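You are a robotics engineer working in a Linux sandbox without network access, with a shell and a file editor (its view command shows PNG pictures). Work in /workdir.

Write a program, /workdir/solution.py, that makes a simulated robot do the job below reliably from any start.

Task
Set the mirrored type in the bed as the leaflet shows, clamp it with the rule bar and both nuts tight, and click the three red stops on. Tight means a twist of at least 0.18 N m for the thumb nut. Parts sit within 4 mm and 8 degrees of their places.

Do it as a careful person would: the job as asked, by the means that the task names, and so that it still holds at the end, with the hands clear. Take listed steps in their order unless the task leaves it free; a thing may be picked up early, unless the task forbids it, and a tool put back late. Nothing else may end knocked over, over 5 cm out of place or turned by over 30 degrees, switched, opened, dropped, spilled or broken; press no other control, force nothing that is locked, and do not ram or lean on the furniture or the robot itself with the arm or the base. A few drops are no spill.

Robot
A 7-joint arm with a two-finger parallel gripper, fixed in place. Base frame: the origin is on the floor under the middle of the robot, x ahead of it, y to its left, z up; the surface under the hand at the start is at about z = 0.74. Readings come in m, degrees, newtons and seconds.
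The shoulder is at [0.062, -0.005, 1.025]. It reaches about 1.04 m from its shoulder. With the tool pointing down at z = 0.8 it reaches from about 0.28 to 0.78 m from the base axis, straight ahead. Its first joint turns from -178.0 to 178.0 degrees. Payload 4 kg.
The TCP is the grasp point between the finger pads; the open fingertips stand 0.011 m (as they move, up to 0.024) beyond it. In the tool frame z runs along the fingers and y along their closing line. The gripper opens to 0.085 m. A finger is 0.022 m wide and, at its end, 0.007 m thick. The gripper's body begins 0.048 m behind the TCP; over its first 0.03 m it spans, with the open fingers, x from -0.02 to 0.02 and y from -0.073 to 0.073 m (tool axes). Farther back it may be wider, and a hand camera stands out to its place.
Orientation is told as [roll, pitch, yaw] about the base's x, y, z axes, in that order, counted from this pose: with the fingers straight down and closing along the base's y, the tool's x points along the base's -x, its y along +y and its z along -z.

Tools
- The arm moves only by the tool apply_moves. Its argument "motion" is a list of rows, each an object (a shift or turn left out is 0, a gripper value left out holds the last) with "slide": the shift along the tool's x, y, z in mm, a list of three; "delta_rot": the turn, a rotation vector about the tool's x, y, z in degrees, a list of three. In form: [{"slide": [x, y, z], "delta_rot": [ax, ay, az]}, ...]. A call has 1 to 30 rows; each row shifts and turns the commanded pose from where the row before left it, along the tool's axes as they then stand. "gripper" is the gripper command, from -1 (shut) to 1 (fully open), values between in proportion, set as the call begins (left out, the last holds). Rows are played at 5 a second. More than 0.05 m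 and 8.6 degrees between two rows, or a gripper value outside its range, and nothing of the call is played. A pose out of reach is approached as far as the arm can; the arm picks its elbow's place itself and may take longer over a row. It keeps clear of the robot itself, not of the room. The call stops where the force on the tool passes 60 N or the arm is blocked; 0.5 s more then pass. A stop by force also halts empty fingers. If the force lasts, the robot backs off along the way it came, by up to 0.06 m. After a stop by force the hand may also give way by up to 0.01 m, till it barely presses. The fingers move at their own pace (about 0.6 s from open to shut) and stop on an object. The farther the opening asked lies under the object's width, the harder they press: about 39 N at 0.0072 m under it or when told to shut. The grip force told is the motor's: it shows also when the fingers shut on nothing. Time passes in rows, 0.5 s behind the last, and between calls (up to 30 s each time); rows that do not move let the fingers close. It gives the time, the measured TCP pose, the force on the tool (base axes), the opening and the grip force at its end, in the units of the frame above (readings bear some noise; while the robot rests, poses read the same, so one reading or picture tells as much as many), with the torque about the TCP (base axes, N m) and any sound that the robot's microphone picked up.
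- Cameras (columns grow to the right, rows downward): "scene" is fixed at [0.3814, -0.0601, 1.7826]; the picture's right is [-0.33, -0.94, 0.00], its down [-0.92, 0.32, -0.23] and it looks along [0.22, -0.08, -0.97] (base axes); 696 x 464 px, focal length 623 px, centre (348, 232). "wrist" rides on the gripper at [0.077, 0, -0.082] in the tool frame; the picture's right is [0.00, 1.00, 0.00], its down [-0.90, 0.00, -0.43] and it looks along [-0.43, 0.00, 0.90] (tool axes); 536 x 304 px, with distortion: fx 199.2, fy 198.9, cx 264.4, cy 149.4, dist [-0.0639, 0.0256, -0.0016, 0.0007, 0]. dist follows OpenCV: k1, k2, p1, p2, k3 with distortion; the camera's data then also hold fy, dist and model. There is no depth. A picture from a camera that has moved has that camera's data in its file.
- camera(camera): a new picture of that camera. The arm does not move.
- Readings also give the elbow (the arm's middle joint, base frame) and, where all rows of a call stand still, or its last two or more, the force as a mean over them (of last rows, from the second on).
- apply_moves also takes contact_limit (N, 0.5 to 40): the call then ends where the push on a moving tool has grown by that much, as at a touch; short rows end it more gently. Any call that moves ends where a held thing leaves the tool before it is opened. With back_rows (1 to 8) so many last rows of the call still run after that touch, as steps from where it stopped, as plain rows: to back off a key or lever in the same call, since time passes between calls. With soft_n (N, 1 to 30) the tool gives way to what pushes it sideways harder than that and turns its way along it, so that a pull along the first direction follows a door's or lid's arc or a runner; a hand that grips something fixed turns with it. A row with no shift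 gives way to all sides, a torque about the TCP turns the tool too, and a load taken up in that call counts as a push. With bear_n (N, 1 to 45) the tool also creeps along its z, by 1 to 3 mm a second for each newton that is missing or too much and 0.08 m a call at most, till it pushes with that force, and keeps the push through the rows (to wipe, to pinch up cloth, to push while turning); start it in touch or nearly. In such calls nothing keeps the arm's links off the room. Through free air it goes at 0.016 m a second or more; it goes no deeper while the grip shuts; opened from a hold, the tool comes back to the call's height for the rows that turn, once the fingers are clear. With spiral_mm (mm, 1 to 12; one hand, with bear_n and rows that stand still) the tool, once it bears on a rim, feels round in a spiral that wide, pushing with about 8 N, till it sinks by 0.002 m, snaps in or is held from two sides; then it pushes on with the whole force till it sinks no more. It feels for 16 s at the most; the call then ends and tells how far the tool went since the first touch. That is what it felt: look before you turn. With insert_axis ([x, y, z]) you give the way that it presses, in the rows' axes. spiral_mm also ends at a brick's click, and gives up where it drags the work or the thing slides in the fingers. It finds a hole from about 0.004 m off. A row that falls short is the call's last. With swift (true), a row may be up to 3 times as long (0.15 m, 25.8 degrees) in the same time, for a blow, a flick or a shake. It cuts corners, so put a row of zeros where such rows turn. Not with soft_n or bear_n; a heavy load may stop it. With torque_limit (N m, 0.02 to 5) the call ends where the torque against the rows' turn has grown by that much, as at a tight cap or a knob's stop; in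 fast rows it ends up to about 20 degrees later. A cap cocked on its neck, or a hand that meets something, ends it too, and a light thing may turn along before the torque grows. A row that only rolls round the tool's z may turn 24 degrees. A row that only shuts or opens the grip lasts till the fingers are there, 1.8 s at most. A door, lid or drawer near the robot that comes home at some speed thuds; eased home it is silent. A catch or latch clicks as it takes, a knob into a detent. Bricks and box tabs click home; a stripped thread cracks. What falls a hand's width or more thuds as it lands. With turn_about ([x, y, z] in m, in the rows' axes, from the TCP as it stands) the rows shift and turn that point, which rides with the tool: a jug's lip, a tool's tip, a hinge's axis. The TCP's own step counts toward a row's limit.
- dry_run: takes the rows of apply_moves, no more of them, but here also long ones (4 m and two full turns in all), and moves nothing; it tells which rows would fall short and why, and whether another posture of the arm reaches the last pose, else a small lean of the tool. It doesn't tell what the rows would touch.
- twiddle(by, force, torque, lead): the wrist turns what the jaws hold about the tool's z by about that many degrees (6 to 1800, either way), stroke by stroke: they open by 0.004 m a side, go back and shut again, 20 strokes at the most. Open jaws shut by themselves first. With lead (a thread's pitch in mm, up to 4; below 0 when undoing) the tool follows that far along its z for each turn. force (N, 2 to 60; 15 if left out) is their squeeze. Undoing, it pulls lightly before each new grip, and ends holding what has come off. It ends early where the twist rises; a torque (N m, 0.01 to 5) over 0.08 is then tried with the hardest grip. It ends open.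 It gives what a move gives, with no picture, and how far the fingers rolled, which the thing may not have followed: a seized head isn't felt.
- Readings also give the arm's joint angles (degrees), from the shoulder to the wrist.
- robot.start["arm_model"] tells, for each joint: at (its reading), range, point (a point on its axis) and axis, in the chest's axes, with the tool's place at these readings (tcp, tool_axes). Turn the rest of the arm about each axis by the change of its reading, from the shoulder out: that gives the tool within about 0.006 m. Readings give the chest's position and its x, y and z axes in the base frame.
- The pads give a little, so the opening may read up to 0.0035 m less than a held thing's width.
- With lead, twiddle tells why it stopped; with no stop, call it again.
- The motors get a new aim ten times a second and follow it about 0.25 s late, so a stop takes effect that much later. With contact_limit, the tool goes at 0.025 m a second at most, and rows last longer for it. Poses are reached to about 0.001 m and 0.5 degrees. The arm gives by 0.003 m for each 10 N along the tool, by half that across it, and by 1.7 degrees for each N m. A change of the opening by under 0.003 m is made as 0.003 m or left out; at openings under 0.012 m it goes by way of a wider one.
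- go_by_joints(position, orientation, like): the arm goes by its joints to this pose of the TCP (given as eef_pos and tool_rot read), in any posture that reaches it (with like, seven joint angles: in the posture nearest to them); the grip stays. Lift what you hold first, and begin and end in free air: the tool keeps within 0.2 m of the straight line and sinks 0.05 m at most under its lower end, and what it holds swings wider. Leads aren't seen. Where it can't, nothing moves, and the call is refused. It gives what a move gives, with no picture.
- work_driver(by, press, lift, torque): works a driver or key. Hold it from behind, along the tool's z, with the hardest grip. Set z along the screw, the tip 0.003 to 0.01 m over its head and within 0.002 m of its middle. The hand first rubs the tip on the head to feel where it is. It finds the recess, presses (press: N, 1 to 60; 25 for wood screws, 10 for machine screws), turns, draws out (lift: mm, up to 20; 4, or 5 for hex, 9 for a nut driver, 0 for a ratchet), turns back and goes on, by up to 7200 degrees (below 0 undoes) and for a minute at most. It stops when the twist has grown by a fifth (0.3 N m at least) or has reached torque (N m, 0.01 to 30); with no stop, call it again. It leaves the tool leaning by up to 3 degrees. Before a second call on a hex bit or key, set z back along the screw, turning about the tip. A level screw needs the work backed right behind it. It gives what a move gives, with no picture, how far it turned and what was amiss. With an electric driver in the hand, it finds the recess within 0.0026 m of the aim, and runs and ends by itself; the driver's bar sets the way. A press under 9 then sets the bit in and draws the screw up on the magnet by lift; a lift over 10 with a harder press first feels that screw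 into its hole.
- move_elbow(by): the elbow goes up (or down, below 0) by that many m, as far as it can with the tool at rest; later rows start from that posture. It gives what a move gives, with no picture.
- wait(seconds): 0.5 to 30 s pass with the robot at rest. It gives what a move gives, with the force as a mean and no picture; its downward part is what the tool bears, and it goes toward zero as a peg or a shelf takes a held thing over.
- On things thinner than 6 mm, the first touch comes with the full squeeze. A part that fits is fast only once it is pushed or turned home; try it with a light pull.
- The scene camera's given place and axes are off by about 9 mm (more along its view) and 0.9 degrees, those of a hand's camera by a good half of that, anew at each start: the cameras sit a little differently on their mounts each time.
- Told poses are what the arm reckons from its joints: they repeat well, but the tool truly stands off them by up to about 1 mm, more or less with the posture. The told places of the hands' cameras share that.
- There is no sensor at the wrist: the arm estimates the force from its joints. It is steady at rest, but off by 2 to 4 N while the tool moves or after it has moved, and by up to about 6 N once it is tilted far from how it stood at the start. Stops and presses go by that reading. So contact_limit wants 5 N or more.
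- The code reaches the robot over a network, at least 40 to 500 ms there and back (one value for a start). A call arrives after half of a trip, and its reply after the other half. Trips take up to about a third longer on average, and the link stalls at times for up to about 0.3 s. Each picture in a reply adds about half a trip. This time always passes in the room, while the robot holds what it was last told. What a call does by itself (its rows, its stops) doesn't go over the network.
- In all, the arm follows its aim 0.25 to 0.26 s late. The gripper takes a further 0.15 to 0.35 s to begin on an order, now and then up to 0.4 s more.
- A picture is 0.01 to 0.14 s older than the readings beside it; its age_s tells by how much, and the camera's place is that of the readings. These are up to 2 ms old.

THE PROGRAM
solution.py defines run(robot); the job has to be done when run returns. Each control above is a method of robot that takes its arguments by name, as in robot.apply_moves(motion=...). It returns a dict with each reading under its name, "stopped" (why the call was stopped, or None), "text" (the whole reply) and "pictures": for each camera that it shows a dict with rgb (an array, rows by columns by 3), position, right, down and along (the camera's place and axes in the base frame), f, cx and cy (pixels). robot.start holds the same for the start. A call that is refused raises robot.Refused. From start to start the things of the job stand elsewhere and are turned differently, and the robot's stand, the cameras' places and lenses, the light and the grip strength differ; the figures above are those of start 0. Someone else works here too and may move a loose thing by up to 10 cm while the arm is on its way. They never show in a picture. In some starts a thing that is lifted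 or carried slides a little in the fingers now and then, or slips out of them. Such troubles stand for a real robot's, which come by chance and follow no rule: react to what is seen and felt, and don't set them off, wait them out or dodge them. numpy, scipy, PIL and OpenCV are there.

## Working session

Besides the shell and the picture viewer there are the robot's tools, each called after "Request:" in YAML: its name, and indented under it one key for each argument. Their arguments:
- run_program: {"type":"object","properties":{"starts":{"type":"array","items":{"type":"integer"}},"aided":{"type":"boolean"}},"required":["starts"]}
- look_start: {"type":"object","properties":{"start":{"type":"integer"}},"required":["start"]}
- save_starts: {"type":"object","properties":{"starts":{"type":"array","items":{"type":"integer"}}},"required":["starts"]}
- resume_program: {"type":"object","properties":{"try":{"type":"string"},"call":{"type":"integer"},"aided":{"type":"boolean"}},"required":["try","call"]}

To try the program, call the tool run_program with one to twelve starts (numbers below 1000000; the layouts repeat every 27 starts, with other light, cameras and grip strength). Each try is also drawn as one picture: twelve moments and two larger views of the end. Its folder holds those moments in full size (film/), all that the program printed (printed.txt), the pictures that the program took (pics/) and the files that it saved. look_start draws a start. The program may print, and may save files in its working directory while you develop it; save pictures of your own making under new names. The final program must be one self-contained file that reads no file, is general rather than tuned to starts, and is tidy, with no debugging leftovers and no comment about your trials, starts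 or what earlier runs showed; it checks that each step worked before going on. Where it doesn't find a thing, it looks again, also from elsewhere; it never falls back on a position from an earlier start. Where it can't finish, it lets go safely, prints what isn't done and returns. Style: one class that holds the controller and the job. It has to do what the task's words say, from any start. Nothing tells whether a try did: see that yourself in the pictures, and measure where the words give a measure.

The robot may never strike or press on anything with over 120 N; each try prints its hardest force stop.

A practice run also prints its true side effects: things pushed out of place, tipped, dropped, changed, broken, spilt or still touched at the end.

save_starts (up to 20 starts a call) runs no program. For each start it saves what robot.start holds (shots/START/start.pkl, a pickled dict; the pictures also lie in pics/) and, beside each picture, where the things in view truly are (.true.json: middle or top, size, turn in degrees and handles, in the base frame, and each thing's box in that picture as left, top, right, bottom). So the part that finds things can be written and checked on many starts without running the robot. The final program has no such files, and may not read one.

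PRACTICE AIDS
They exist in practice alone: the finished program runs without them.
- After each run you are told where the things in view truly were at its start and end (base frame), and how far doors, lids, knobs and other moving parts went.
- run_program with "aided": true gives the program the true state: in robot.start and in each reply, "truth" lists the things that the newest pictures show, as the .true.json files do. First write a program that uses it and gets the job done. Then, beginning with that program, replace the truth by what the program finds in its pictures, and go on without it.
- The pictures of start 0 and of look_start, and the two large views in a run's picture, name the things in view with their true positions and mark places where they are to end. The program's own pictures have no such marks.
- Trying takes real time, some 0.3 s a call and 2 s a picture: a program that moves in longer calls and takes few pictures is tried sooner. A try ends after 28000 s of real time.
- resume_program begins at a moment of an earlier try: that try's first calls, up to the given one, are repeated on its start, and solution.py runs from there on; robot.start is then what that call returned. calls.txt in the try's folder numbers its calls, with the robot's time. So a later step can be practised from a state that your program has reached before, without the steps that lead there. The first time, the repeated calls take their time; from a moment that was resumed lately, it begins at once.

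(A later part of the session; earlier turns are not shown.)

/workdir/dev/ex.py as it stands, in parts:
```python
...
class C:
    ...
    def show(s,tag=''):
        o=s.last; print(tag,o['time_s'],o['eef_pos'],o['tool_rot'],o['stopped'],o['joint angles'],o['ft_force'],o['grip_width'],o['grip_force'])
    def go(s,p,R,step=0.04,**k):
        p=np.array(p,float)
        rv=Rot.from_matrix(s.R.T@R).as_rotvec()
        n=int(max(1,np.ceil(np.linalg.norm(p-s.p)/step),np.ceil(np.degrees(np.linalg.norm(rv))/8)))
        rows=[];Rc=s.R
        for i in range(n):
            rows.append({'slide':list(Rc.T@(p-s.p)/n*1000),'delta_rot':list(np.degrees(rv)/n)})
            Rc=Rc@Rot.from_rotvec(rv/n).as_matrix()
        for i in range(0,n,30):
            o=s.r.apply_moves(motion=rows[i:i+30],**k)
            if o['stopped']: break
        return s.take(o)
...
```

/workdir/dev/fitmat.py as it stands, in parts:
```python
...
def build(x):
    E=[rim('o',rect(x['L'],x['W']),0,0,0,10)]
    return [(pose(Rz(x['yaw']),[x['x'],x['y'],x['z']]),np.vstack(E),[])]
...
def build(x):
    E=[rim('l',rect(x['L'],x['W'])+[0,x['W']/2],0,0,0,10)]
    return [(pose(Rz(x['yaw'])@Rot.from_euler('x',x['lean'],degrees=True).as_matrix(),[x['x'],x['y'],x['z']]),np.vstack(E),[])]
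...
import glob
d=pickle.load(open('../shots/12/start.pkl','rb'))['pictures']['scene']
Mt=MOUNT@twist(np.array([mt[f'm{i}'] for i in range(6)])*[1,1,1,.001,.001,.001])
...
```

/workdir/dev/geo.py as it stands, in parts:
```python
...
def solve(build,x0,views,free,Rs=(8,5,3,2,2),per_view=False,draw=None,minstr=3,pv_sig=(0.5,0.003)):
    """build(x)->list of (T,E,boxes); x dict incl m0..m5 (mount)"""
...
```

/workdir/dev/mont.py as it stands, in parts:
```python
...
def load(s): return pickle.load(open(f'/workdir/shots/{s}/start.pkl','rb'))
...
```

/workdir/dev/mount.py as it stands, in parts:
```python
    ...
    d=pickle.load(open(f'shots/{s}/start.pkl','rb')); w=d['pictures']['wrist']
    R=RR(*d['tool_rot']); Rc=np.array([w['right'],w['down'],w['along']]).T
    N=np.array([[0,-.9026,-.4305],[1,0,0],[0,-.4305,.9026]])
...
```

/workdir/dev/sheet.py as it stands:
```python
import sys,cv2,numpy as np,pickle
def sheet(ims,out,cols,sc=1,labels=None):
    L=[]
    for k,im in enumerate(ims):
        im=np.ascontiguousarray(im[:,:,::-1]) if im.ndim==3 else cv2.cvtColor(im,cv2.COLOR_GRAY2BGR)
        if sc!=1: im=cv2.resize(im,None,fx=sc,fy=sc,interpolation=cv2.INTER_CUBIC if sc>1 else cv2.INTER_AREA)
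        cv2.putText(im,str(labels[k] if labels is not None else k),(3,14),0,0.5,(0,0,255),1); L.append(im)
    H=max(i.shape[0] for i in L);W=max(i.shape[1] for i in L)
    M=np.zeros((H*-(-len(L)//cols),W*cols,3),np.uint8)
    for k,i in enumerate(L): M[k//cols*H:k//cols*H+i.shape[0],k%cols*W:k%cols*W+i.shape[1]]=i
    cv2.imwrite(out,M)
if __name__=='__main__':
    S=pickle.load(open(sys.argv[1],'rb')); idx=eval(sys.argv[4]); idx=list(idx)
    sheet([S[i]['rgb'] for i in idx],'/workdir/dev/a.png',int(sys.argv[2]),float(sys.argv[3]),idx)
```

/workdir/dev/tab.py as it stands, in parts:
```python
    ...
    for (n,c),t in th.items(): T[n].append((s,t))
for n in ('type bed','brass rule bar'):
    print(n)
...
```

```bash
cd /workdir
mkdir -p dev/src; cat > dev/src/a_shapes.py <<'E'
"""Sets mirrored type in its bed, clamps it with the rule bar and two nuts, and clicks three stops on.

Things are found by fitting their edges to pictures of the hand camera, which is first calibrated
on the bed. Lengths are in mm, angles in degrees, and poses are 4 x 4 matrices in the base frame.
"""
import itertools
from types import SimpleNamespace as Record

import cv2
import numpy as np
from numpy.lib.stride_tricks import sliding_window_view
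from scipy.ndimage import gaussian_filter1d
from scipy.spatial.transform import Rotation

X, Y, Z = np.eye(3)


# ------------------------------------------------------------------------------------------ poses

def frame(rotation=np.eye(3), place=(0, 0, 0)):
    rotation, place = np.asarray(rotation, float), np.asarray(place, float)
    pose = np.zeros(np.broadcast_shapes(rotation.shape[:-2], place.shape[:-1]) + (4, 4))
    pose[..., :3, :3], pose[..., :3, 3], pose[..., 3, 3] = rotation, place, 1
    return pose


def shift(x=0.0, y=0.0, z=0.0):
    return frame(place=np.stack(np.broadcast_arrays(x, y, z), -1))


def turn(axis, angle):
    vector = np.radians(np.asarray(angle, float))[..., None] * axis
    return frame(Rotation.from_rotvec(vector.reshape(-1, 3)).as_matrix().reshape(vector.shape + (3,)))


def inverse(pose):
    back = np.swapaxes(pose[..., :3, :3], -1, -2)
    return frame(back, -(back @ pose[..., :3, 3:])[..., 0])


def carried(pose, points):
    return points @ np.swapaxes(pose[..., :3, :3], -1, -2) + pose[..., None, :3, 3]


def step_of(pose):
    """The pose as a shift and a rotation vector."""
    return np.r_[pose[:3, 3], Rotation.from_matrix(pose[:3, :3]).as_rotvec(degrees=True)]


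def pose_of(step):
    return frame(Rotation.from_rotvec(step[3:], degrees=True).as_matrix(), step[:3])


def between(start, end, share):
    """Goes the given share of the way along a straight line, turning evenly."""
    return start @ pose_of(step_of(inverse(start) @ end) * share)


def lean(direction):
    return np.degrees(np.arccos(np.clip(direction[..., 2], -1, 1)))


def bearing(direction):
    return np.degrees(np.arctan2(direction[..., 1], direction[..., 0]))


def wrapped(angle):
    return (angle + 180) % 360 - 180


def grid(*axes):
    return [values.ravel() for values in np.meshgrid(*axes, indexing="ij")]


DOWN = turn(Y, 180)


# ----------------------------------------------------------------------------------------- shapes
# A shape has edges, to be seen, and boxes, to be kept clear of. An edge is a table row: a point,
# its direction, the normals of its two faces, the rule that says when it shows, whether it is
# brighter (1) or darker (-1) outside, and whether it is a mark that tells the thing or its way round.

AT, ALONG, FACE, WALL, RULE, SIGN, MARK = slice(0, 3), slice(3, 6), slice(6, 9), slice(9, 12), 12, 13, 14
EITHER, BOTH, OUTLINE, BRINK = range(4)


def arc(a, b, first, last, count, x=0.0):
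    angle = np.radians(np.linspace(first, last, count))
    return np.c_[x + a * np.cos(angle), b * np.sin(angle)]


def circle(radius, count=36):
    return arc(radius, radius, 0, 360, count + 1)[:-1]


def oblong(length, width, corner=0.0):
    middles = np.array([[1, 1], [-1, 1], [-1, -1], [1, -1]]) * [length / 2 - corner, width / 2 - corner]
    return np.vstack([middle + arc(corner, corner, 90 * k, 90 * k + 90, 7 if corner else 1)
                      for k, middle in enumerate(middles)])


def mirrored(half):
    return np.vstack([half, np.array(half)[::-1] * [-1, 1]])


def rim(outline, z, rule, spacing, sign=0, face=1, wall=1, mark=0):
    """Edges round a level outline that runs anticlockwise."""
    outline = np.asarray(outline, float)
    sides = np.roll(outline, -1, 0) - outline
    lengths = np.linalg.norm(sides, axis=1)
    ends = np.cumsum(lengths)
    count = max(round(ends[-1] / spacing), 6)
    way = (np.arange(count) + 0.5) * ends[-1] / count
    side = np.searchsorted(ends, way)
    along = sides[side] / lengths[side, None]
    edges = np.zeros((count, 15))
    edges[:, AT] = np.c_[outline[side] + along * (way - ends[side] + lengths[side])[:, None], np.full(count, z)]
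    edges[:, ALONG], edges[:, FACE] = np.c_[along, np.zeros(count)], face * Z
    edges[:, WALL] = wall * np.cross(edges[:, ALONG], Z)
    edges[:, RULE:] = rule, sign, mark
    return edges


def seams(outline, low, high, rule, count, mark=0):
    """Upright edges at the corners of an outline."""
    sides = np.c_[np.roll(outline, -1, 0) - outline, np.zeros(len(outline))]
    walls = np.cross(sides / np.linalg.norm(sides, axis=1)[:, None], Z)
    heights = low + (high - low) * (np.arange(count) + 0.5) / count
    return np.array([[*corner, z, *Z, *walls[k - 1], *walls[k], rule, 0, mark]
                     for k, corner in enumerate(outline) for z in heights])


def post(radius, height, spacing, mark=0):
    """Edges of a round post that stands on something."""
    return np.vstack([rim(circle(radius), height, EITHER, spacing, mark=mark),
                      rim(circle(radius), 0, BOTH, spacing, mark=mark),
                      seams(circle(radius), 0, height, OUTLINE, round(height / spacing), mark)])


def placed(edges, x, y):
    return edges + np.r_[x, y, np.zeros(13)]


def box(length, width, low, high, x=0.0, y=0.0):
    return [[x - length / 2, y - width / 2, low], [x + length / 2, y + width / 2, high]]


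def corners(boxes):
    picks = np.array(list(itertools.product((0, 1), repeat=3)))
    return boxes[:, picks, np.arange(3)].reshape(-1, 3)


def shape(kind, edges, boxes, **more):
    boxes = np.array(boxes, float)
    points = corners(boxes)
    return Record(kind=kind, edges=np.vstack(edges), boxes=boxes, corners=points,
                  middle=(points.min(0) + points.max(0)) / 2, **more)


def block_shape(width, strokes, two_way):
    foot, body = oblong(width, 42), oblong(width, 32)
    ledge, groove = rim(foot, 6, EITHER, 3), rim(body, 6, BOTH, 3)
    edges = [rim(body, 21, EITHER, 3), seams(body, 6, 21, EITHER, 5), seams(foot, 0, 6, EITHER, 2),
             rim(foot, 0, EITHER, 3, face=-1), ledge[abs(ledge[:, 1]) > 16], groove[abs(groove[:, 3]) > 0.5]]
    for stroke in strokes:
        edges += [rim(stroke, 23, BRINK, 2, sign=1, mark=1), rim(stroke, 21, BOTH, 2, sign=1, mark=1)]
    return shape("block", edges, [box(width, 42, 0, 6), box(width, 32, 6, 21)], width=width, two_way=two_way)


# Each block's width, its face as seen from above, and whether it looks the same after a half turn.
HALF_N = np.array([(-11, -13.3), (-6.2, -13.3), (6.8, 6.5), (6.8, -13.3), (11, -13.3)])
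BLOCKS = {
    "N": block_shape(25.8, [np.vstack([HALF_N, -HALF_N])], True),
    "I": block_shape(12.8, [mirrored([(4.6, -13.3), (4.6, -10.9), (2.2, -10.9), (2.2, 10.9), (4.6, 10.9),
                                      (4.6, 13.3)])], True),
    "G": block_shape(24.0, [np.vstack([arc(10.1, 13.4, -180, 151, 23), arc(5.7, 8.9, 133, -155, 16),
                                       [(-0.3, -3.4), (-0.3, 0.9), (-10.1, 0.9)]])], False),
    "H": block_shape(25.0, [mirrored([(6.2, -2.2), (6.2, -13.3), (10.6, -13.3), (10.6, 13.3), (6.2, 13.3),
                                      (6.2, 2.2)])], True),
    "T": block_shape(21.8, [mirrored([(2.3, -13.4), (2.3, 8.9), (9.2, 8.9), (9.2, 13.4)])], False),
    "star": block_shape(15.9, [np.roll(circle(1, 10), 1, 1)[::-1] * ([[2.7], [6.3]] * 5)], False),
    "O": block_shape(27.0, [arc(11.7, 13.4, 0, 345, 24), arc(7.2, 8.9, 345, 0, 24)], True),
    "W": block_shape(34.0, [np.vstack([[(0, 2.2)], mirrored([(4.2, -13.3), (8.2, -13.3), (15, 13.3), (10.9, 13.3),
                                                             (6.1, -6), (1, 13.3)])])], False),
    "L": block_shape(19.0, [[(-7.7, -13.4), (7.7, -13.4), (7.7, 13.4), (3.2, 13.4), (3.2, -9), (-7.7, -9)]], False),
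    "moon": block_shape(13.9, [np.vstack([arc(10.4, 10.8, -90, 90, 13, -5), arc(4.8, 7.7, 90, -90, 9, -5)])], False),
}

# The forme as the leaflet shows it, in the bed's frame: each row is set from the +x end of its pocket.
ROWS = {36: ("N", "I", "G", "H", "T"), -36: ("star", "O", "W", "L", "moon")}
POCKET, POCKET_DEPTH = (112.0, 42.6), 4.0
STUDS, STUD_HEIGHT = ((92, 0), (-92, 0)), 18.0
PINS, PIN_HEIGHT = ((-78, 55), (-36, -72), (36, -72)), 8.5
BED_THICKNESS, BOARD_THICKNESS, BAR_SEAT, BAR_THICKNESS, NUT_HEIGHT, STOP_HEIGHT = 12.0, 9.0, 2.0, 5.0, 10.6, 20.5

BED = shape(
    "bed",
    [rim(oblong(230, 170, 8), 0, EITHER, 6, sign=-1)]
    + [rim(oblong(*POCKET) + (0, y), z, BOTH, 5, sign=sign, wall=-1)
       for y in ROWS for z, sign in ((0, 1), (-POCKET_DEPTH, -1))]
    + [placed(post(3, STUD_HEIGHT - 1, 3), *stud) for stud in STUDS]
    + [placed(post(2.9, PIN_HEIGHT, 2, mark=1), *pin) for pin in PINS],
    [box(230, 170, -BED_THICKNESS, 0)] + [box(6, 6, 0, STUD_HEIGHT, *stud) for stud in STUDS]
    + [box(6, 6, 0, PIN_HEIGHT, *pin) for pin in PINS])
BOARD = shape(
    "board", [rim(oblong(270, 640), 0, EITHER, 10, sign=1)],
    [box(270, 640, -BOARD_THICKNESS, 0)] + [box(46, 9, 0, 8, 108, y) for y in (-50, 50)])
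LEAFLET = shape("leaflet", [rim(oblong(297, 420) + (148.5, 0), 0, EITHER, 10, sign=-1)], [box(297, 420, -8, 0, 148.5)])
LEAFLET_LEAN = 60
BAR = shape(
    "bar",
    [rim(oblong(214, 38, 8), BAR_THICKNESS, EITHER, 4), rim(oblong(214, 38, 8), 0, BOTH, 8),
     rim(oblong(100, 5), 17, EITHER, 4, mark=1), rim(oblong(100, 5), BAR_THICKNESS, BOTH, 8),
     seams(oblong(100, 5), BAR_THICKNESS, 17, EITHER, 3)]
    + [placed(rim(circle(3.3), BAR_THICKNESS, BRINK, 1.5, wall=0, mark=1), *stud) for stud in STUDS],
    [box(214, 38, 0, BAR_THICKNESS), box(100, 5, BAR_THICKNESS, 17)], two_way=True)
NUT = shape(
    "nut",
    [rim(circle(12.5), NUT_HEIGHT, EITHER, 2), rim(circle(12.5), 0, EITHER, 2, face=-1),
     seams(circle(12.5), 0, NUT_HEIGHT, OUTLINE, 5), rim(circle(3), NUT_HEIGHT, BRINK, 1.5, sign=1, wall=0, mark=1)],
    [box(25, 25, 0, NUT_HEIGHT)])
STOP = shape(
    "stop",
    [rim(circle(6.9), STOP_HEIGHT, EITHER, 1.5), rim(circle(6.9), 0, EITHER, 1.5, face=-1),
     seams(circle(6.9), 0, STOP_HEIGHT, OUTLINE, 12)],
    [box(14, 14, 0, STOP_HEIGHT)])


# ------------------------------------------------------------------------------------------- hand

FULL_OPENING = 85.0
MOUNT = frame(Rotation.from_matrix([[0, -0.9026, -0.4305], [1, 0, 0], [0, -0.4305, 0.9026]]).as_matrix(),
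              (76.7, 0, -82.1))


def fingertip(opening):
    """How far the fingertips stand beyond the TCP; they swing on links."""
    return np.sqrt(57.5 ** 2 - (opening / 2 - 5.7) ** 2) - 33.3


def hand_boxes(opening):
    """Boxes in the tool frame: the two pads first, then the rest of the fingers, the hand and the wrist."""
    tip, half = fingertip(opening), opening / 2
    finger = [(22, 0, 7, tip - 38, tip), (16, 7, 12, tip - 38, tip - 6), (39, 0, 31, tip - 64, tip - 36)]
    boxes = [box(width, outer - inner, low, high, y=side * (half + (inner + outer) / 2))
             for width, inner, outer, low, high in finger for side in (1, -1)]
    return np.array(boxes + [box(42, 2 * max(half + 31, 66), -100, -52), box(76, 80, -145, -68),
                             box(24, 44, -140, -85, -50), box(94, 94, -350, -140), box(50, 96, -185, -135, 60),
                             box(40, 32, -125, -64, 78), box(30, 20, -130, -85, 50)])


def solids(pose, boxes):
    """Boxes as the poses of their middles and their half sizes."""
    return pose[..., None, :, :] @ frame(place=boxes.mean(1)), (boxes[:, 1] - boxes[:, 0]) / 2


def gaps(first, second):
    """The least gap between each of the first solids and all of the second, by separating axes."""
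    (a, a_half), (b, b_half) = first, second
    relative = inverse(a)[..., None, :, :] @ b
    axes, offset = relative[..., :3, :3], relative[..., :3, 3]
    size, a_half = abs(axes), a_half[:, None]
    gap = np.maximum((abs(offset) - a_half - (size * b_half[:, None]).sum(-1)).max(-1),
                     (abs((axes * offset[..., None]).sum(-2)) - b_half - (size * a_half[..., None]).sum(-2)).max(-1))
    for i, j in itertools.product(range(3), repeat=2):
        i1, i2, j1, j2 = (i + 1) % 3, (i + 2) % 3, (j + 1) % 3, (j + 2) % 3
        across = (abs(offset[..., i2] * axes[..., i1, j] - offset[..., i1] * axes[..., i2, j])
                  - a_half[..., i1] * size[..., i2, j] - a_half[..., i2] * size[..., i1, j]
                  - b_half[:, j1] * size[..., i, j2] - b_half[:, j2] * size[..., i, j1])
        sine = np.sqrt(np.maximum(1 - size[..., i, j] ** 2, 0))
        gap = np.where(sine > 0.05, np.maximum(gap, across / np.maximum(sine, 0.05)), gap)
    return gap.min(-1)


E
cat > dev/src/b_vision.py <<'E'
# --------------------------------------------------------------------------------------- pictures
# A view is a picture with the lens's data and the pose and opening of the hand that took it.

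def pixels(view, points):
    """Where points of the camera's frame show in the picture."""
    k1, k2, p1, p2 = view.dist[:4]
    depth = np.maximum(points[..., 2], 1e-3)
    x, y = points[..., 0] / depth, points[..., 1] / depth
    r2 = np.minimum(x * x + y * y, 4)
    radial = 1 + k1 * r2 + k2 * r2 * r2
    return np.stack([x * radial + 2 * p1 * x * y + p2 * (r2 + 2 * x * x),
                     y * radial + 2 * p2 * x * y + p1 * (r2 + 2 * y * y)], -1) * view.focal + view.centre


def sampled(image, at, how=cv2.INTER_LINEAR):
    return cv2.remap(image, np.clip(at, -1e4, 1e4).astype(np.float32), None, how, borderMode=cv2.BORDER_REPLICATE)


def inside(view, at, margin=3):
    return ((at > margin) & (at < np.array(view.rgb.shape[1::-1]) - 1 - margin)).all(-1)


def hidden(points, eye, boxes):
    """Whether boxes stand between points and an eye."""
    ray = (eye[..., None, :] - points)[..., None, :]
    ray = np.where(abs(ray) < 1e-6, 1e-6, ray)
    one, other = (boxes[:, 0] + 0.2 - points[:, None]) / ray, (boxes[:, 1] - 0.2 - points[:, None]) / ray
    return (np.maximum(np.minimum(one, other).max(-1), 0) < np.minimum(np.maximum(one, other).min(-1), 1)).any(-1)


def showing(form, eye):
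    """Which edges of a shape show from an eye, or from each of several, given in the shape's frame."""
    edges = form.edges
    face, wall = [eye @ edges[:, side].T > (edges[:, side] * edges[:, AT]).sum(1) for side in (FACE, WALL)]
    shows = np.choose(edges[:, RULE].astype(int), [face | wall, face & wall, face ^ wall, face & ~wall])
    return shows & ~hidden(edges[:, AT], eye, form.boxes) if form.kind in ("block", "bar") else shows


def nearest_edges(view, at, normal, sign, reach):
    """Looks along each normal for a step in colour; gives its offset in pixels and its contrast."""
    offsets = np.arange(-reach - 2, reach + 2.01, 0.5)
    line = at[:, None] + offsets[:, None] * normal[:, None]
    across = normal[:, None, ::-1] * (1, -1)
    profile = sum(sampled(view.rgb, line + k * across, cv2.INTER_CUBIC) for k in (-1, 0, 1)) / 3
    slope = 2 * gaussian_filter1d(profile, 1.2, axis=1, order=1)
    size = np.sqrt((slope ** 2).mean(2))
    strength = np.where(slope[..., :2].sum(2) * sign[:, None] < 0, 0, size / (profile.mean(2) + 40))
    peak = (size > np.roll(size, 1, 1)) & (size >= np.roll(size, -1, 1)) & (abs(offsets) <= reach)
    best = 1 + (peak * np.sqrt(strength) * np.exp(-0.5 * (offsets / reach) ** 2))[:, 1:-1].argmax(1)
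    rows = np.arange(len(at))
    before, top, after = (size[rows, best + k] for k in (-1, 0, 1))
    fine = 0.25 * (before - after) / np.minimum(before - 2 * top + after, -1e-6)
    return offsets[best] + np.clip(fine, -0.5, 0.5), (peak * strength)[rows, best]


def edge_maps(patch, known):
    """How well a patch has an edge across each of 16 directions: first of any sign, then brighter ahead."""
    smooth = cv2.GaussianBlur(patch, (0, 0), 0.8)
    rows, columns = (cv2.Sobel(smooth, cv2.CV_32F, *order) / 8 for order in ((0, 1), (1, 0)))
    strongest = (rows ** 2 + columns ** 2).argmax(2)[..., None]
    row, column = (np.take_along_axis(slope, strongest, 2)[..., 0] for slope in (rows, columns))
    contrast = np.hypot(row, column) / (smooth.mean(2) + 40)
    weight = known * contrast ** 2 / (contrast ** 2 + 0.04 ** 2)
    cosine = np.cos(np.arctan2(column, row) - np.arange(16, dtype=np.float32)[:, None, None] * np.float32(np.pi / 8))
    maps = np.concatenate([cosine ** 4 - 0.375, 1.2 * (np.maximum(cosine, 0) ** 4 - 0.19 - 0.2 * (cosine < 0))])
    return np.array([cv2.GaussianBlur(layer * weight, (0, 0), 1.2)[::2, ::2] for layer in maps])


E
cat > dev/src/c_arm.py <<'E'
class Typesetter:
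    """The controller and the job. A step that can't be done raises RuntimeError."""

    def __init__(self, robot):
        self.robot = robot
        model = robot.start["arm_model"]
        joints = 1000 * np.array(model["point"])
        self.shoulder = 1000 * np.array(robot.start["chest position"]) + (*joints[0, :2], joints[1, 2])
        self.links = np.linalg.norm(np.diff([*joints[1::2], 1000 * np.array(model["tcp"])], axis=0), axis=1)
        self.limits = np.array(model["range"])
        self.mount = MOUNT
        self.table = 740.0
        self.bed, self.board, self.leaflet = (Record(form=form, pose=None) for form in (BED, BOARD, LEAFLET))
        forms = [*BLOCKS.items(), ("rule bar", BAR), ("first nut", NUT), ("second nut", NUT),
                 ("first stop", STOP), ("second stop", STOP), ("third stop", STOP)]
        self.parts = [Record(name=name, form=form, pose=None, last_seen=None, done=False) for name, form in forms]
        self.held = self.grip = None
        self.note(robot.start)

    # ---------------------------------------------------------------------------------------- arm

    def note(self, reply):
        """Keeps a reply's readings; tells whether the call ran to its end."""
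        self.reply = reply
        self.tool = frame(Rotation.from_euler("xyz", reply["tool_rot"], degrees=True).as_matrix(),
                          1000 * np.array(reply["eef_pos"])) @ DOWN
        self.joints = np.array(reply["joint angles"])
        self.opening = 1000 * reply["grip_width"]
        self.force = np.array(reply["ft_force"])
        return not reply["stopped"]

    def postures(self, tools):
        """The easiest joint angles for each tool pose, and their strain: infinite if there are none."""
        upper, fore, hand = self.links
        swivel = np.radians([0, 15, -15, 30, -30, 45, -45, 60, -60])[:, None, None]
        line = tools[:, :3, 3] - hand * tools[:, :3, 2] - self.shoulder
        span = np.linalg.norm(line, axis=1, keepdims=True)
        line, spare, span = line / span, upper + fore - span[:, 0], np.minimum(span, upper + fore - 1)
        side = np.cross(line, Z) / np.hypot(line[:, :1], line[:, 1:2])
        ahead = (span ** 2 + upper ** 2 - fore ** 2) / (2 * span)
        elbow = ahead * line + np.sqrt(np.maximum(upper ** 2 - ahead ** 2, 0)) * (
            np.cos(swivel) * np.cross(side, line) + np.sin(swivel) * side)
        q1, q2 = bearing(elbow), lean(elbow / upper)
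        arm = (turn(Z, q1) @ turn(Y, q2))[..., :3, :3]
        forearm = ((span * line - elbow)[..., None, :] @ arm)[..., 0, :] / fore
        q3, q4 = -bearing(forearm), lean(forearm)
        arm = arm @ (turn(Z, -q3) @ turn(Y, q4))[..., :3, :3]
        wrist = np.swapaxes(arm, -1, -2) @ (tools @ turn(Z, 180))[:, :3, :3]
        q5, q6, q7 = -bearing(wrist[..., 2]), lean(wrist[..., 2]), -bearing(wrist[..., 2, :] * (-1, 1, 0))
        joints = wrapped(np.concatenate([np.stack([q1, q2, q3, q4, q5 + flip, q6 * way, q7 + flip], -1)
                                         for flip, way in ((0, 1), (180, -1))]))
        room = np.minimum(joints - self.limits[:, 0], self.limits[:, 1] - joints)[..., [0, 1, 2, 4, 5, 6]].min(-1)
        strain = ((np.tile(swivel[..., 0], (2, 1)) / 0.8) ** 2 + (joints[..., 4] / 130) ** 2 + np.exp(-room / 12)
                  + 2 * np.exp(-abs(joints[..., 5]) / 12) + 2 * np.exp(-np.maximum(spare, 0) / 12))
        strain[(room < 5) | (spare < 8) | (joints[..., 3] > self.limits[3, 1] - 5)] = np.inf
        best = strain.argmin(0), np.arange(len(tools))
        return joints[best], strain[best]

    def tool_at(self, joints):
        pose = frame(place=self.shoulder)
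        for k, (link, way) in enumerate(zip(self.links, (1, -1, -1))):
            pose = pose @ turn(Z, way * joints[..., 2 * k]) @ turn(Y, joints[..., 2 * k + 1]) @ shift(z=link)
        return pose @ turn(Z, 180 - joints[..., 6])

    def rows(self, poses, pace):
        """Rows that lead from the tool's pose through the given ones, at most so many mm each."""
        rows, here = [], self.tool
        for pose in poses:
            step = step_of(inverse(here) @ pose)
            count = int(max(np.linalg.norm(step[:3]) / pace, np.linalg.norm(step[3:]) / min(8, pace))) + 1
            for k in range(count):
                row = step_of(inverse(pose_of(step * k / count)) @ pose_of(step * (k + 1) / count))
                rows.append({"slide": row[:3].tolist(), "delta_rot": row[3:].tolist()})
            here = pose
        return rows

    def play(self, rows, **options):
        return all(self.note(self.robot.apply_moves(motion=rows[k:k + 30], **options)) for k in range(0, len(rows), 30))

    def move(self, pose, pace=15, **options):
        return self.play(self.rows([pose], pace) + [{}], **options)

    def trim(self, pose, near=0.4, tries=3):
        """Takes up what the joints' friction has left of a move through free air."""
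        for _ in range(tries):
            if np.linalg.norm(pose[:3, 3] - self.tool[:3, 3]) < near:
                return
            self.move(frame(self.tool[:3, :3], pose[:3, 3]))

    def set_opening(self, opening):
        self.play([{}], gripper=float(np.clip(2 * opening / FULL_OPENING - 1, -1, 1)))

    # ---------------------------------------------------------------------------------- clearance

    def things(self, but=()):
        return [thing for thing in (self.bed, self.board, self.leaflet, *self.parts)
                if thing.pose is not None and thing is not self.held and not any(thing is other for other in but)]

    def clearance(self, poses, boxes, things):
        """The gaps that boxes, at each of the poses, leave to the table and to the given things."""
        gap = carried(poses, corners(boxes))[..., 2].reshape(len(poses), len(boxes), 8).min(2) - self.table
        moving, half = solids(poses, boxes)
        extent = (abs(moving[..., :3, :3]) * half[:, None]).sum(-1)
        for thing in things:
            points = carried(thing.pose, thing.form.corners)
            near = ((moving[..., :3, 3] + extent > points.min(0) - 25)
                    & (moving[..., :3, 3] - extent < points.max(0) + 25)).all(-1)
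            if near.any():
                first = moving[near], np.broadcast_to(half, extent.shape)[near]
                gap[near] = np.minimum(gap[near], gaps(first, solids(thing.pose, thing.form.boxes)))
        return gap

    def raised(self, tool, spare=0.0):
        """The pose, or one straight above it, where the hand and its load pass over all that lies about."""
        points = corners(hand_boxes(self.opening))
        if self.held:
            points = np.vstack([points, carried(self.grip, self.held.form.corners)])
        return shift(z=max(self.table + 56 + spare - carried(tool, points)[:, 2].min(), 0)) @ tool

    def passes_leaflet(self, poses):
        things = [self.leaflet] if self.leaflet.pose is not None else []
        poses = np.array([between(a, b, share) for a, b in zip(poses, poses[1:]) for share in (0.33, 0.67, 1)])
        gap = self.clearance(poses, hand_boxes(self.opening), things).min()
        return min(gap, self.clearance(poses @ self.grip, self.held.form.boxes, things).min() if self.held else gap) > 5

    def route(self, goal, posture):
        """Poses that lead over everything to the goal, turning the way that the wrist allows."""
        start, end = self.raised(self.tool), self.raised(goal)
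        span = max(abs(posture - self.joints).max() / 20, np.linalg.norm(end[:3, 3] - start[:3, 3]) / 80)
        shares = np.linspace(0, 1, int(span) + 3)[1:-1, None]
        turns = self.tool_at(self.joints + shares * (posture - self.joints))
        if np.linalg.norm(step_of(inverse(start) @ end)[3:]) < 100 and abs(posture - self.joints)[6] < 150:
            turns = np.array([between(start, end, share) for share in shares[:, 0]])
        for detour in (0, 30, 60, 100, 150):
            places = start[:3, 3] + shares * (end - start)[:3, 3]
            places += detour * np.minimum(5 * shares * (1 - shares), 1) * (-1, 0, 0.5)
            poses = [start, *map(self.raised, frame(turns[:, :3, :3], places)), end, goal]
            if self.passes_leaflet(poses):
                return poses
        return None

    def reaches(self, poses):
        steps = [step_of(inverse(a) @ b) for a, b in zip([self.tool, *poses], poses)]
        try:
            reply = self.robot.dry_run(motion=[{"slide": s[:3].tolist(), "delta_rot": s[3:].tolist()} for s in steps])
        except self.robot.Refused:
            return False
        return "would fall short" not in reply

    def go_by_joints(self, goal):
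        """Changes the arm's posture, well above the work, on the way to a pose over the goal."""
        for spare, back in ((60, 0), (100, 40), (150, 100), (220, 160)):
            start, end = (self.raised(shift(-back * (pose[0, 3] > 550)) @ pose, spare) for pose in (self.tool, goal))
            (posture,), (strain,) = self.postures(end[None])
            swing = self.tool_at(self.joints + np.linspace(0, 1, 12)[:, None] * (posture - self.joints))
            swing = frame(place=np.linspace(1, 0, 12)[:, None] * (start - swing[0])[:3, 3]) @ swing
            if strain < np.inf and self.passes_leaflet(swing) and all(
                    self.raised(pose, 20)[2, 3] == pose[2, 3] for pose in swing):
                self.play(self.rows([self.raised(self.tool), start], 25))
                angles = Rotation.from_matrix((end @ DOWN)[:3, :3]).as_euler("xyz", degrees=True)
                try:
                    return self.note(self.robot.go_by_joints(position=(end[:3, 3] / 1000).tolist(),
                                                             orientation=angles.tolist(), like=posture.tolist()))
                except self.robot.Refused:
                    continue
        return False

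    def travel(self, goal, then=()):
        """Goes through free air to the goal, in a posture from which the further poses are in reach."""
        (posture,), (strain,) = self.postures(goal[None])
        if strain == np.inf:
            return False
        for by_joints in (False, True):
            if by_joints and not self.go_by_joints(goal):
                return False
            poses = self.route(goal, posture)
            if poses and self.reaches([*poses, *then]):
                eased = between(goal, poses[-3], min(8 / (np.linalg.norm((goal - poses[-3])[:3, 3]) + 1e-6), 0.3))
                poses = [*poses[:-2], eased, goal] if np.allclose(poses[-2], goal) else poses
                if not self.play(self.rows(poses, 22 if self.held else 40) + [{}]):
                    return False
                if abs(self.joints[2]) > 25 and abs(posture[2]) < 5:
                    self.note(self.robot.move_elbow(by=0.3))
                self.trim(goal, 1.5)
                return np.linalg.norm((goal - self.tool)[:3, 3]) < 4
        return False

E
cat > dev/src/d_see.py <<'E'
    # ------------------------------------------------------------------------------------- seeing

    def picture(self):
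        data = self.robot.camera(camera="wrist")["pictures"]["wrist"]
        axes = Rotation.from_matrix(np.transpose([data["right"], data["down"], data["along"]])).as_matrix()
        return Record(rgb=data["rgb"].astype(np.float32), tool=frame(axes @ MOUNT[:3, :3].T, self.tool[:3, 3]),
                      opening=self.opening, focal=np.array([data["f"], data.get("fy", data["f"])]),
                      centre=np.array([data["cx"], data["cy"]]), dist=data.get("dist", np.zeros(5)))

    def look_at(self, point, distance, heading, slant=20):
        """Takes a picture of a point, as nearly as the arm can from that distance, heading and slant."""
        turns, slants, scales = grid(np.arange(-180, 180, 15), np.arange(0, 61, 10), (1, 1.25, 1.6, 2.1))
        aim = turn(Z, heading + turns) @ turn(Y, 180 - slants) @ turn(Z, 90) @ shift(z=-distance * scales)
        tools = frame(place=point) @ aim @ turn(X, -8) @ inverse(MOUNT)
        cost = abs(turns) / 30 + abs(slants - slant) / 15 + 4 * (scales - 1) + self.postures(tools)[1]
        order = [k for k in np.argsort(cost)[:150] if cost[k] < np.inf]
        if order:
            clear = self.clearance(tools[order], hand_boxes(self.opening), self.things()).min(1) > 15
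            for tool in [tool for tool in tools[order][clear] if self.raised(tool, -8)[2, 3] == tool[2, 3]][:3]:
                if self.travel(tool):
                    return [self.picture()]
        return []

    def in_sight(self, view, points, margin=3):
        """Where points of the base frame show in a view, and whether they are in it and clear of the hand."""
        at = pixels(view, carried(inverse(view.tool @ self.mount), points))
        fingers = hand_boxes(view.opening)[:8] + np.array([-1, 1])[:, None] * (1, 0, 1)
        seen = inside(view, at, margin)
        seen[seen] = ~hidden(carried(inverse(view.tool), points[seen]), self.mount[:3, 3], fingers)
        return at, seen

    def match(self, form, pose, view, reach, screens=()):
        """Pairs a shape's edges that show in a view with the steps in colour next to them."""
        camera = view.tool @ self.mount
        edges = form.edges[showing(form, (inverse(pose) @ camera)[:3, 3])]
        points = carried(pose, edges[:, AT])
        at, seen = self.in_sight(view, points)
        for thing in screens:
            back = inverse(thing.pose)
            seen &= ~hidden(carried(back, points), (back @ camera)[:3, 3], thing.form.boxes)
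        edges, at = edges[seen], at[seen]
        along = pixels(view, carried(inverse(camera) @ pose, edges[:, AT] + 0.1 * edges[:, ALONG])) - at
        normal = along[:, ::-1] * (-1, 1) / (np.linalg.norm(along, axis=1, keepdims=True) + 1e-9)
        offset, contrast = nearest_edges(view, at, normal, edges[:, SIGN], reach) if len(at) else np.zeros((2, 0))
        return Record(view=view, edges=edges, normal=normal, found=at + offset[:, None] * normal, offset=offset,
                      weight=contrast ** 2 / (contrast ** 2 + 0.03 ** 2))

    def adjust(self, pose, matches, prior, give, scale, with_mount=False):
        """Moves a pose, and on request the camera's mount, so that matched edges fall on their steps."""
        stiffness = np.diag(1 / np.square([*give, 5, 5, 5, 0.6, 0.6, 0.6]))
        for _ in range(4):
            normal = stiffness.copy()
            pull = stiffness @ np.r_[step_of(inverse(prior) @ pose), step_of(inverse(MOUNT) @ self.mount)]
            for m in matches:
                seen_as = inverse(m.view.tool @ self.mount) @ pose
                points = carried(seen_as, m.edges[:, AT])
                miss = ((pixels(m.view, points) - m.found) * m.normal).sum(1)
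                slope = np.c_[m.normal, -(m.normal * points[:, :2]).sum(1) / points[:, 2]]
                slope *= m.view.focal[0] / points[:, 2:]
                own = slope @ seen_as[:3, :3]
                rates = np.c_[own, np.radians(np.cross(m.edges[:, AT], own)),
                              -slope * with_mount, -np.radians(np.cross(points, slope)) * with_mount]
                weight = m.weight / (1 + (miss / scale) ** 2)
                normal += rates.T @ (rates * weight[:, None])
                pull += rates.T @ (weight * miss)
            step = -np.linalg.solve(normal, pull)
            pose = pose @ pose_of(step[:6])
            if with_mount:
                self.mount = self.mount @ pose_of(step[6:])
        return pose

    def judge(self, form, pose, views, screens=()):
        """The shares of a shape's plain edges and of its marks that the views bear out."""
        matches = [self.match(form, pose, view, 2, screens) for view in views]
        hits = np.concatenate([m.weight * np.exp(-0.5 * (m.offset / 0.8) ** 2) for m in matches])
        marks = np.concatenate([m.edges[:, MARK] for m in matches]) > 0
        return Record(form=form, pose=pose, count=len(hits), share=hits.sum() / (len(hits) + 10),
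                      mark_count=marks.sum(), mark_share=hits[marks].sum() / (marks.sum() + 5))

    def fit(self, form, pose, views, give=(5, 5, 5, 15, 15, 15), reaches=(4, 3, 2, 1.5), screens=()):
        """Refines a pose; give tells how far it may be off along and about the shape's own axes."""
        prior = pose
        for reach in reaches:
            matches = [self.match(form, pose, view, reach, screens) for view in views]
            pose = self.adjust(pose, matches, prior, give, reach / 3)
        return self.judge(form, pose, views, screens)

    def from_above(self, view, middle, half, size):
        """A view laid onto the level plane through a point; rows run along x and columns along y."""
        x, y = np.meshgrid(*[middle[k] + size * np.arange(-half[k], half[k] + 1) for k in (0, 1)], indexing="ij")
        points = np.dstack([x, y, np.full(x.shape, middle[2])])
        at = pixels(view, carried(inverse(view.tool @ self.mount), points))
        coarse = self.in_sight(view, points[::4, ::4].reshape(-1, 3))[1].reshape(x[::4, ::4].shape)
        known = cv2.erode(coarse.astype(np.uint8), np.ones((3, 3), np.uint8))
        return sampled(view.rgb, at), cv2.resize(known, x.shape[::-1], interpolation=cv2.INTER_NEAREST)

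    def search(self, guesses, views, middle, span, size):
        """Slides each guess, a shape with poses, over a level window; gives each pose's best score and place."""
        steps = np.ceil(np.array(span) / size).astype(int)
        border = int(max(np.linalg.norm(carried(poses, form.corners) - middle, axis=-1).max()
                         for form, poses in guesses) * 1.4 / size) + 2
        totals = [np.zeros((len(poses), *(2 * steps + 1)), np.float32) for _, poses in guesses]
        counts = [np.zeros(len(poses)) for _, poses in guesses]
        for view in views:
            maps = edge_maps(*self.from_above(view, middle, 2 * (steps + border), size / 2))
            windows = sliding_window_view(maps, 2 * steps + 1, axis=(1, 2))
            eye = (view.tool @ self.mount)[:3, 3]
            for (form, poses), total, count in zip(guesses, totals, counts):
                shows = showing(form, carried(inverse(poses), eye[None])[:, 0])
                rays = [carried(poses, form.edges[:, AT] + k * form.edges[:, ALONG]) - eye for k in (0, 0.1)]
                at, ahead = [(eye - middle + ray * (middle[2] - eye[2]) / ray[..., 2:])[..., :2] for ray in rays]
                layer = np.round((bearing(ahead - at) - np.where(form.edges[:, SIGN] < 0, -90, 90)) / 22.5) % 16
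                layer = (layer + 16 * abs(form.edges[:, SIGN])).astype(int)
                cell = np.clip(np.round(at / size).astype(int) + border, 0, 2 * border)
                for k, shown in enumerate(shows):
                    total[k] += windows[layer[k, shown], cell[k, shown, 0], cell[k, shown, 1]].sum(0)
                count += shows.sum(1)
        results = []
        for (form, poses), total, count in zip(guesses, totals, counts):
            flat = total.reshape(len(poses), -1)
            offset = (np.transpose(np.unravel_index(flat.argmax(1), total.shape[1:])) - steps) * size
            results.append((flat.max(1) / np.sqrt(count + 20), shift(*offset.T) @ poses))
        return results

    def best_place(self, form, poses, views, middle, span, size):
        (scores, poses), = self.search([(form, poses)], views, np.array(middle, float), span, size)
        return poses[scores.argmax()]

E
cat > dev/build.py <<'E'
import glob
open('/workdir/dev/job.py','w').write(''.join(open(f).read() for f in sorted(glob.glob('/workdir/dev/src/*.py'))).rstrip()+'\n')
E
cd dev; python3 build.py; cat > t1.py <<'E'
from job import *
import pickle
from sheet import sheet
class Rb: start=pickle.load(open('/workdir/shots/2/start.pkl','rb'))
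t=Typesetter(Rb); print(t.links,t.shoulder); print(t.tool.round(2),t.tool_at(t.joints).round(2),t.postures(t.tool[None]),t.joints,sep='\n')
q=np.array([[20,40,30,80,-40,50,100.],[20,40,-10,80,20,-50,10.]]); T=t.tool_at(q); Q,s=t.postures(T); print(Q.round(1),s,abs(t.tool_at(Q)-T).max())
S=pickle.load(open('/workdir/runs/006_start12/shots.pkl','rb')); bx=pickle.load(open('bedx.pkl','rb'))
t.mount=MOUNT@pose_of(np.array([bx[f'm{i}'] for i in range(6)])*[1,1,1,.0573,.0573,.0573])
ims=[]
for i in (54,56,59,62):
    s=S[i]; v=Record(rgb=s['rgb'],focal=np.array([s['f'],s['fy']]),centre=np.array([s['cx'],s['cy']]),dist=s['dist'])
    im=cv2.resize((255*(s['rgb']/255)**.5).astype(np.uint8),None,fx=2,fy=2,interpolation=cv2.INTER_CUBIC)
    B=hand_boxes(s['grip']*1000)[:8]
    for b in B:
        c=corners(b[None])
        for a in range(8):
            for d in (1,2,4):
                if not a&d:
                    P=np.linspace(c[a],c[a|d],12); C=carried(inverse(t.mount),P)
                    if (C[:,2]>10).all(): cv2.polylines(im,[(pixels(v,C)*2+.5).round().astype(np.int32)],False,(0,255,0),1)
    ims.append(im[320:,:700])
sheet(ims,'a.png',2)
E
python3 t1.py
```

```text
[420.79984553 314.45783501 309.50006462] [6.0000e+01 1.0000e-01 1.0247e+03]
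[[-1.0000e+00  0.0000e+00  0.0000e+00  3.2370e+02]
 [ 0.0000e+00  1.0000e+00  0.0000e+00  3.3860e+02]
 [-0.0000e+00  0.0000e+00 -1.0000e+00  1.0389e+03]
 [ 0.0000e+00  0.0000e+00  0.0000e+00  1.0000e+00]]
[[-1.0000e+00 -0.0000e+00  0.0000e+00  3.2513e+02]
 [-0.0000e+00  1.0000e+00 -0.0000e+00  3.3813e+02]
 [-0.0000e+00 -0.0000e+00 -1.0000e+00  1.0383e+03]
 [ 0.0000e+00  0.0000e+00  0.0000e+00  1.0000e+00]]
(array([[ 52.08051387,  17.21316084,   0.        ,  87.19621613,
          0.        ,  75.59062302, 127.91948613]]), array([0.03539646]))
[ 50.3  17.3  -2.2  87.2   0.7  75.5 127.5]
[[  3.1  37.2   0.   80.  -14.   43.3  82.1]
 [ 25.7  39.7   0.   80.   19.2 -51.6   4. ]] [0.06774783 0.0531145 ] 3.410605131648481e-13
```

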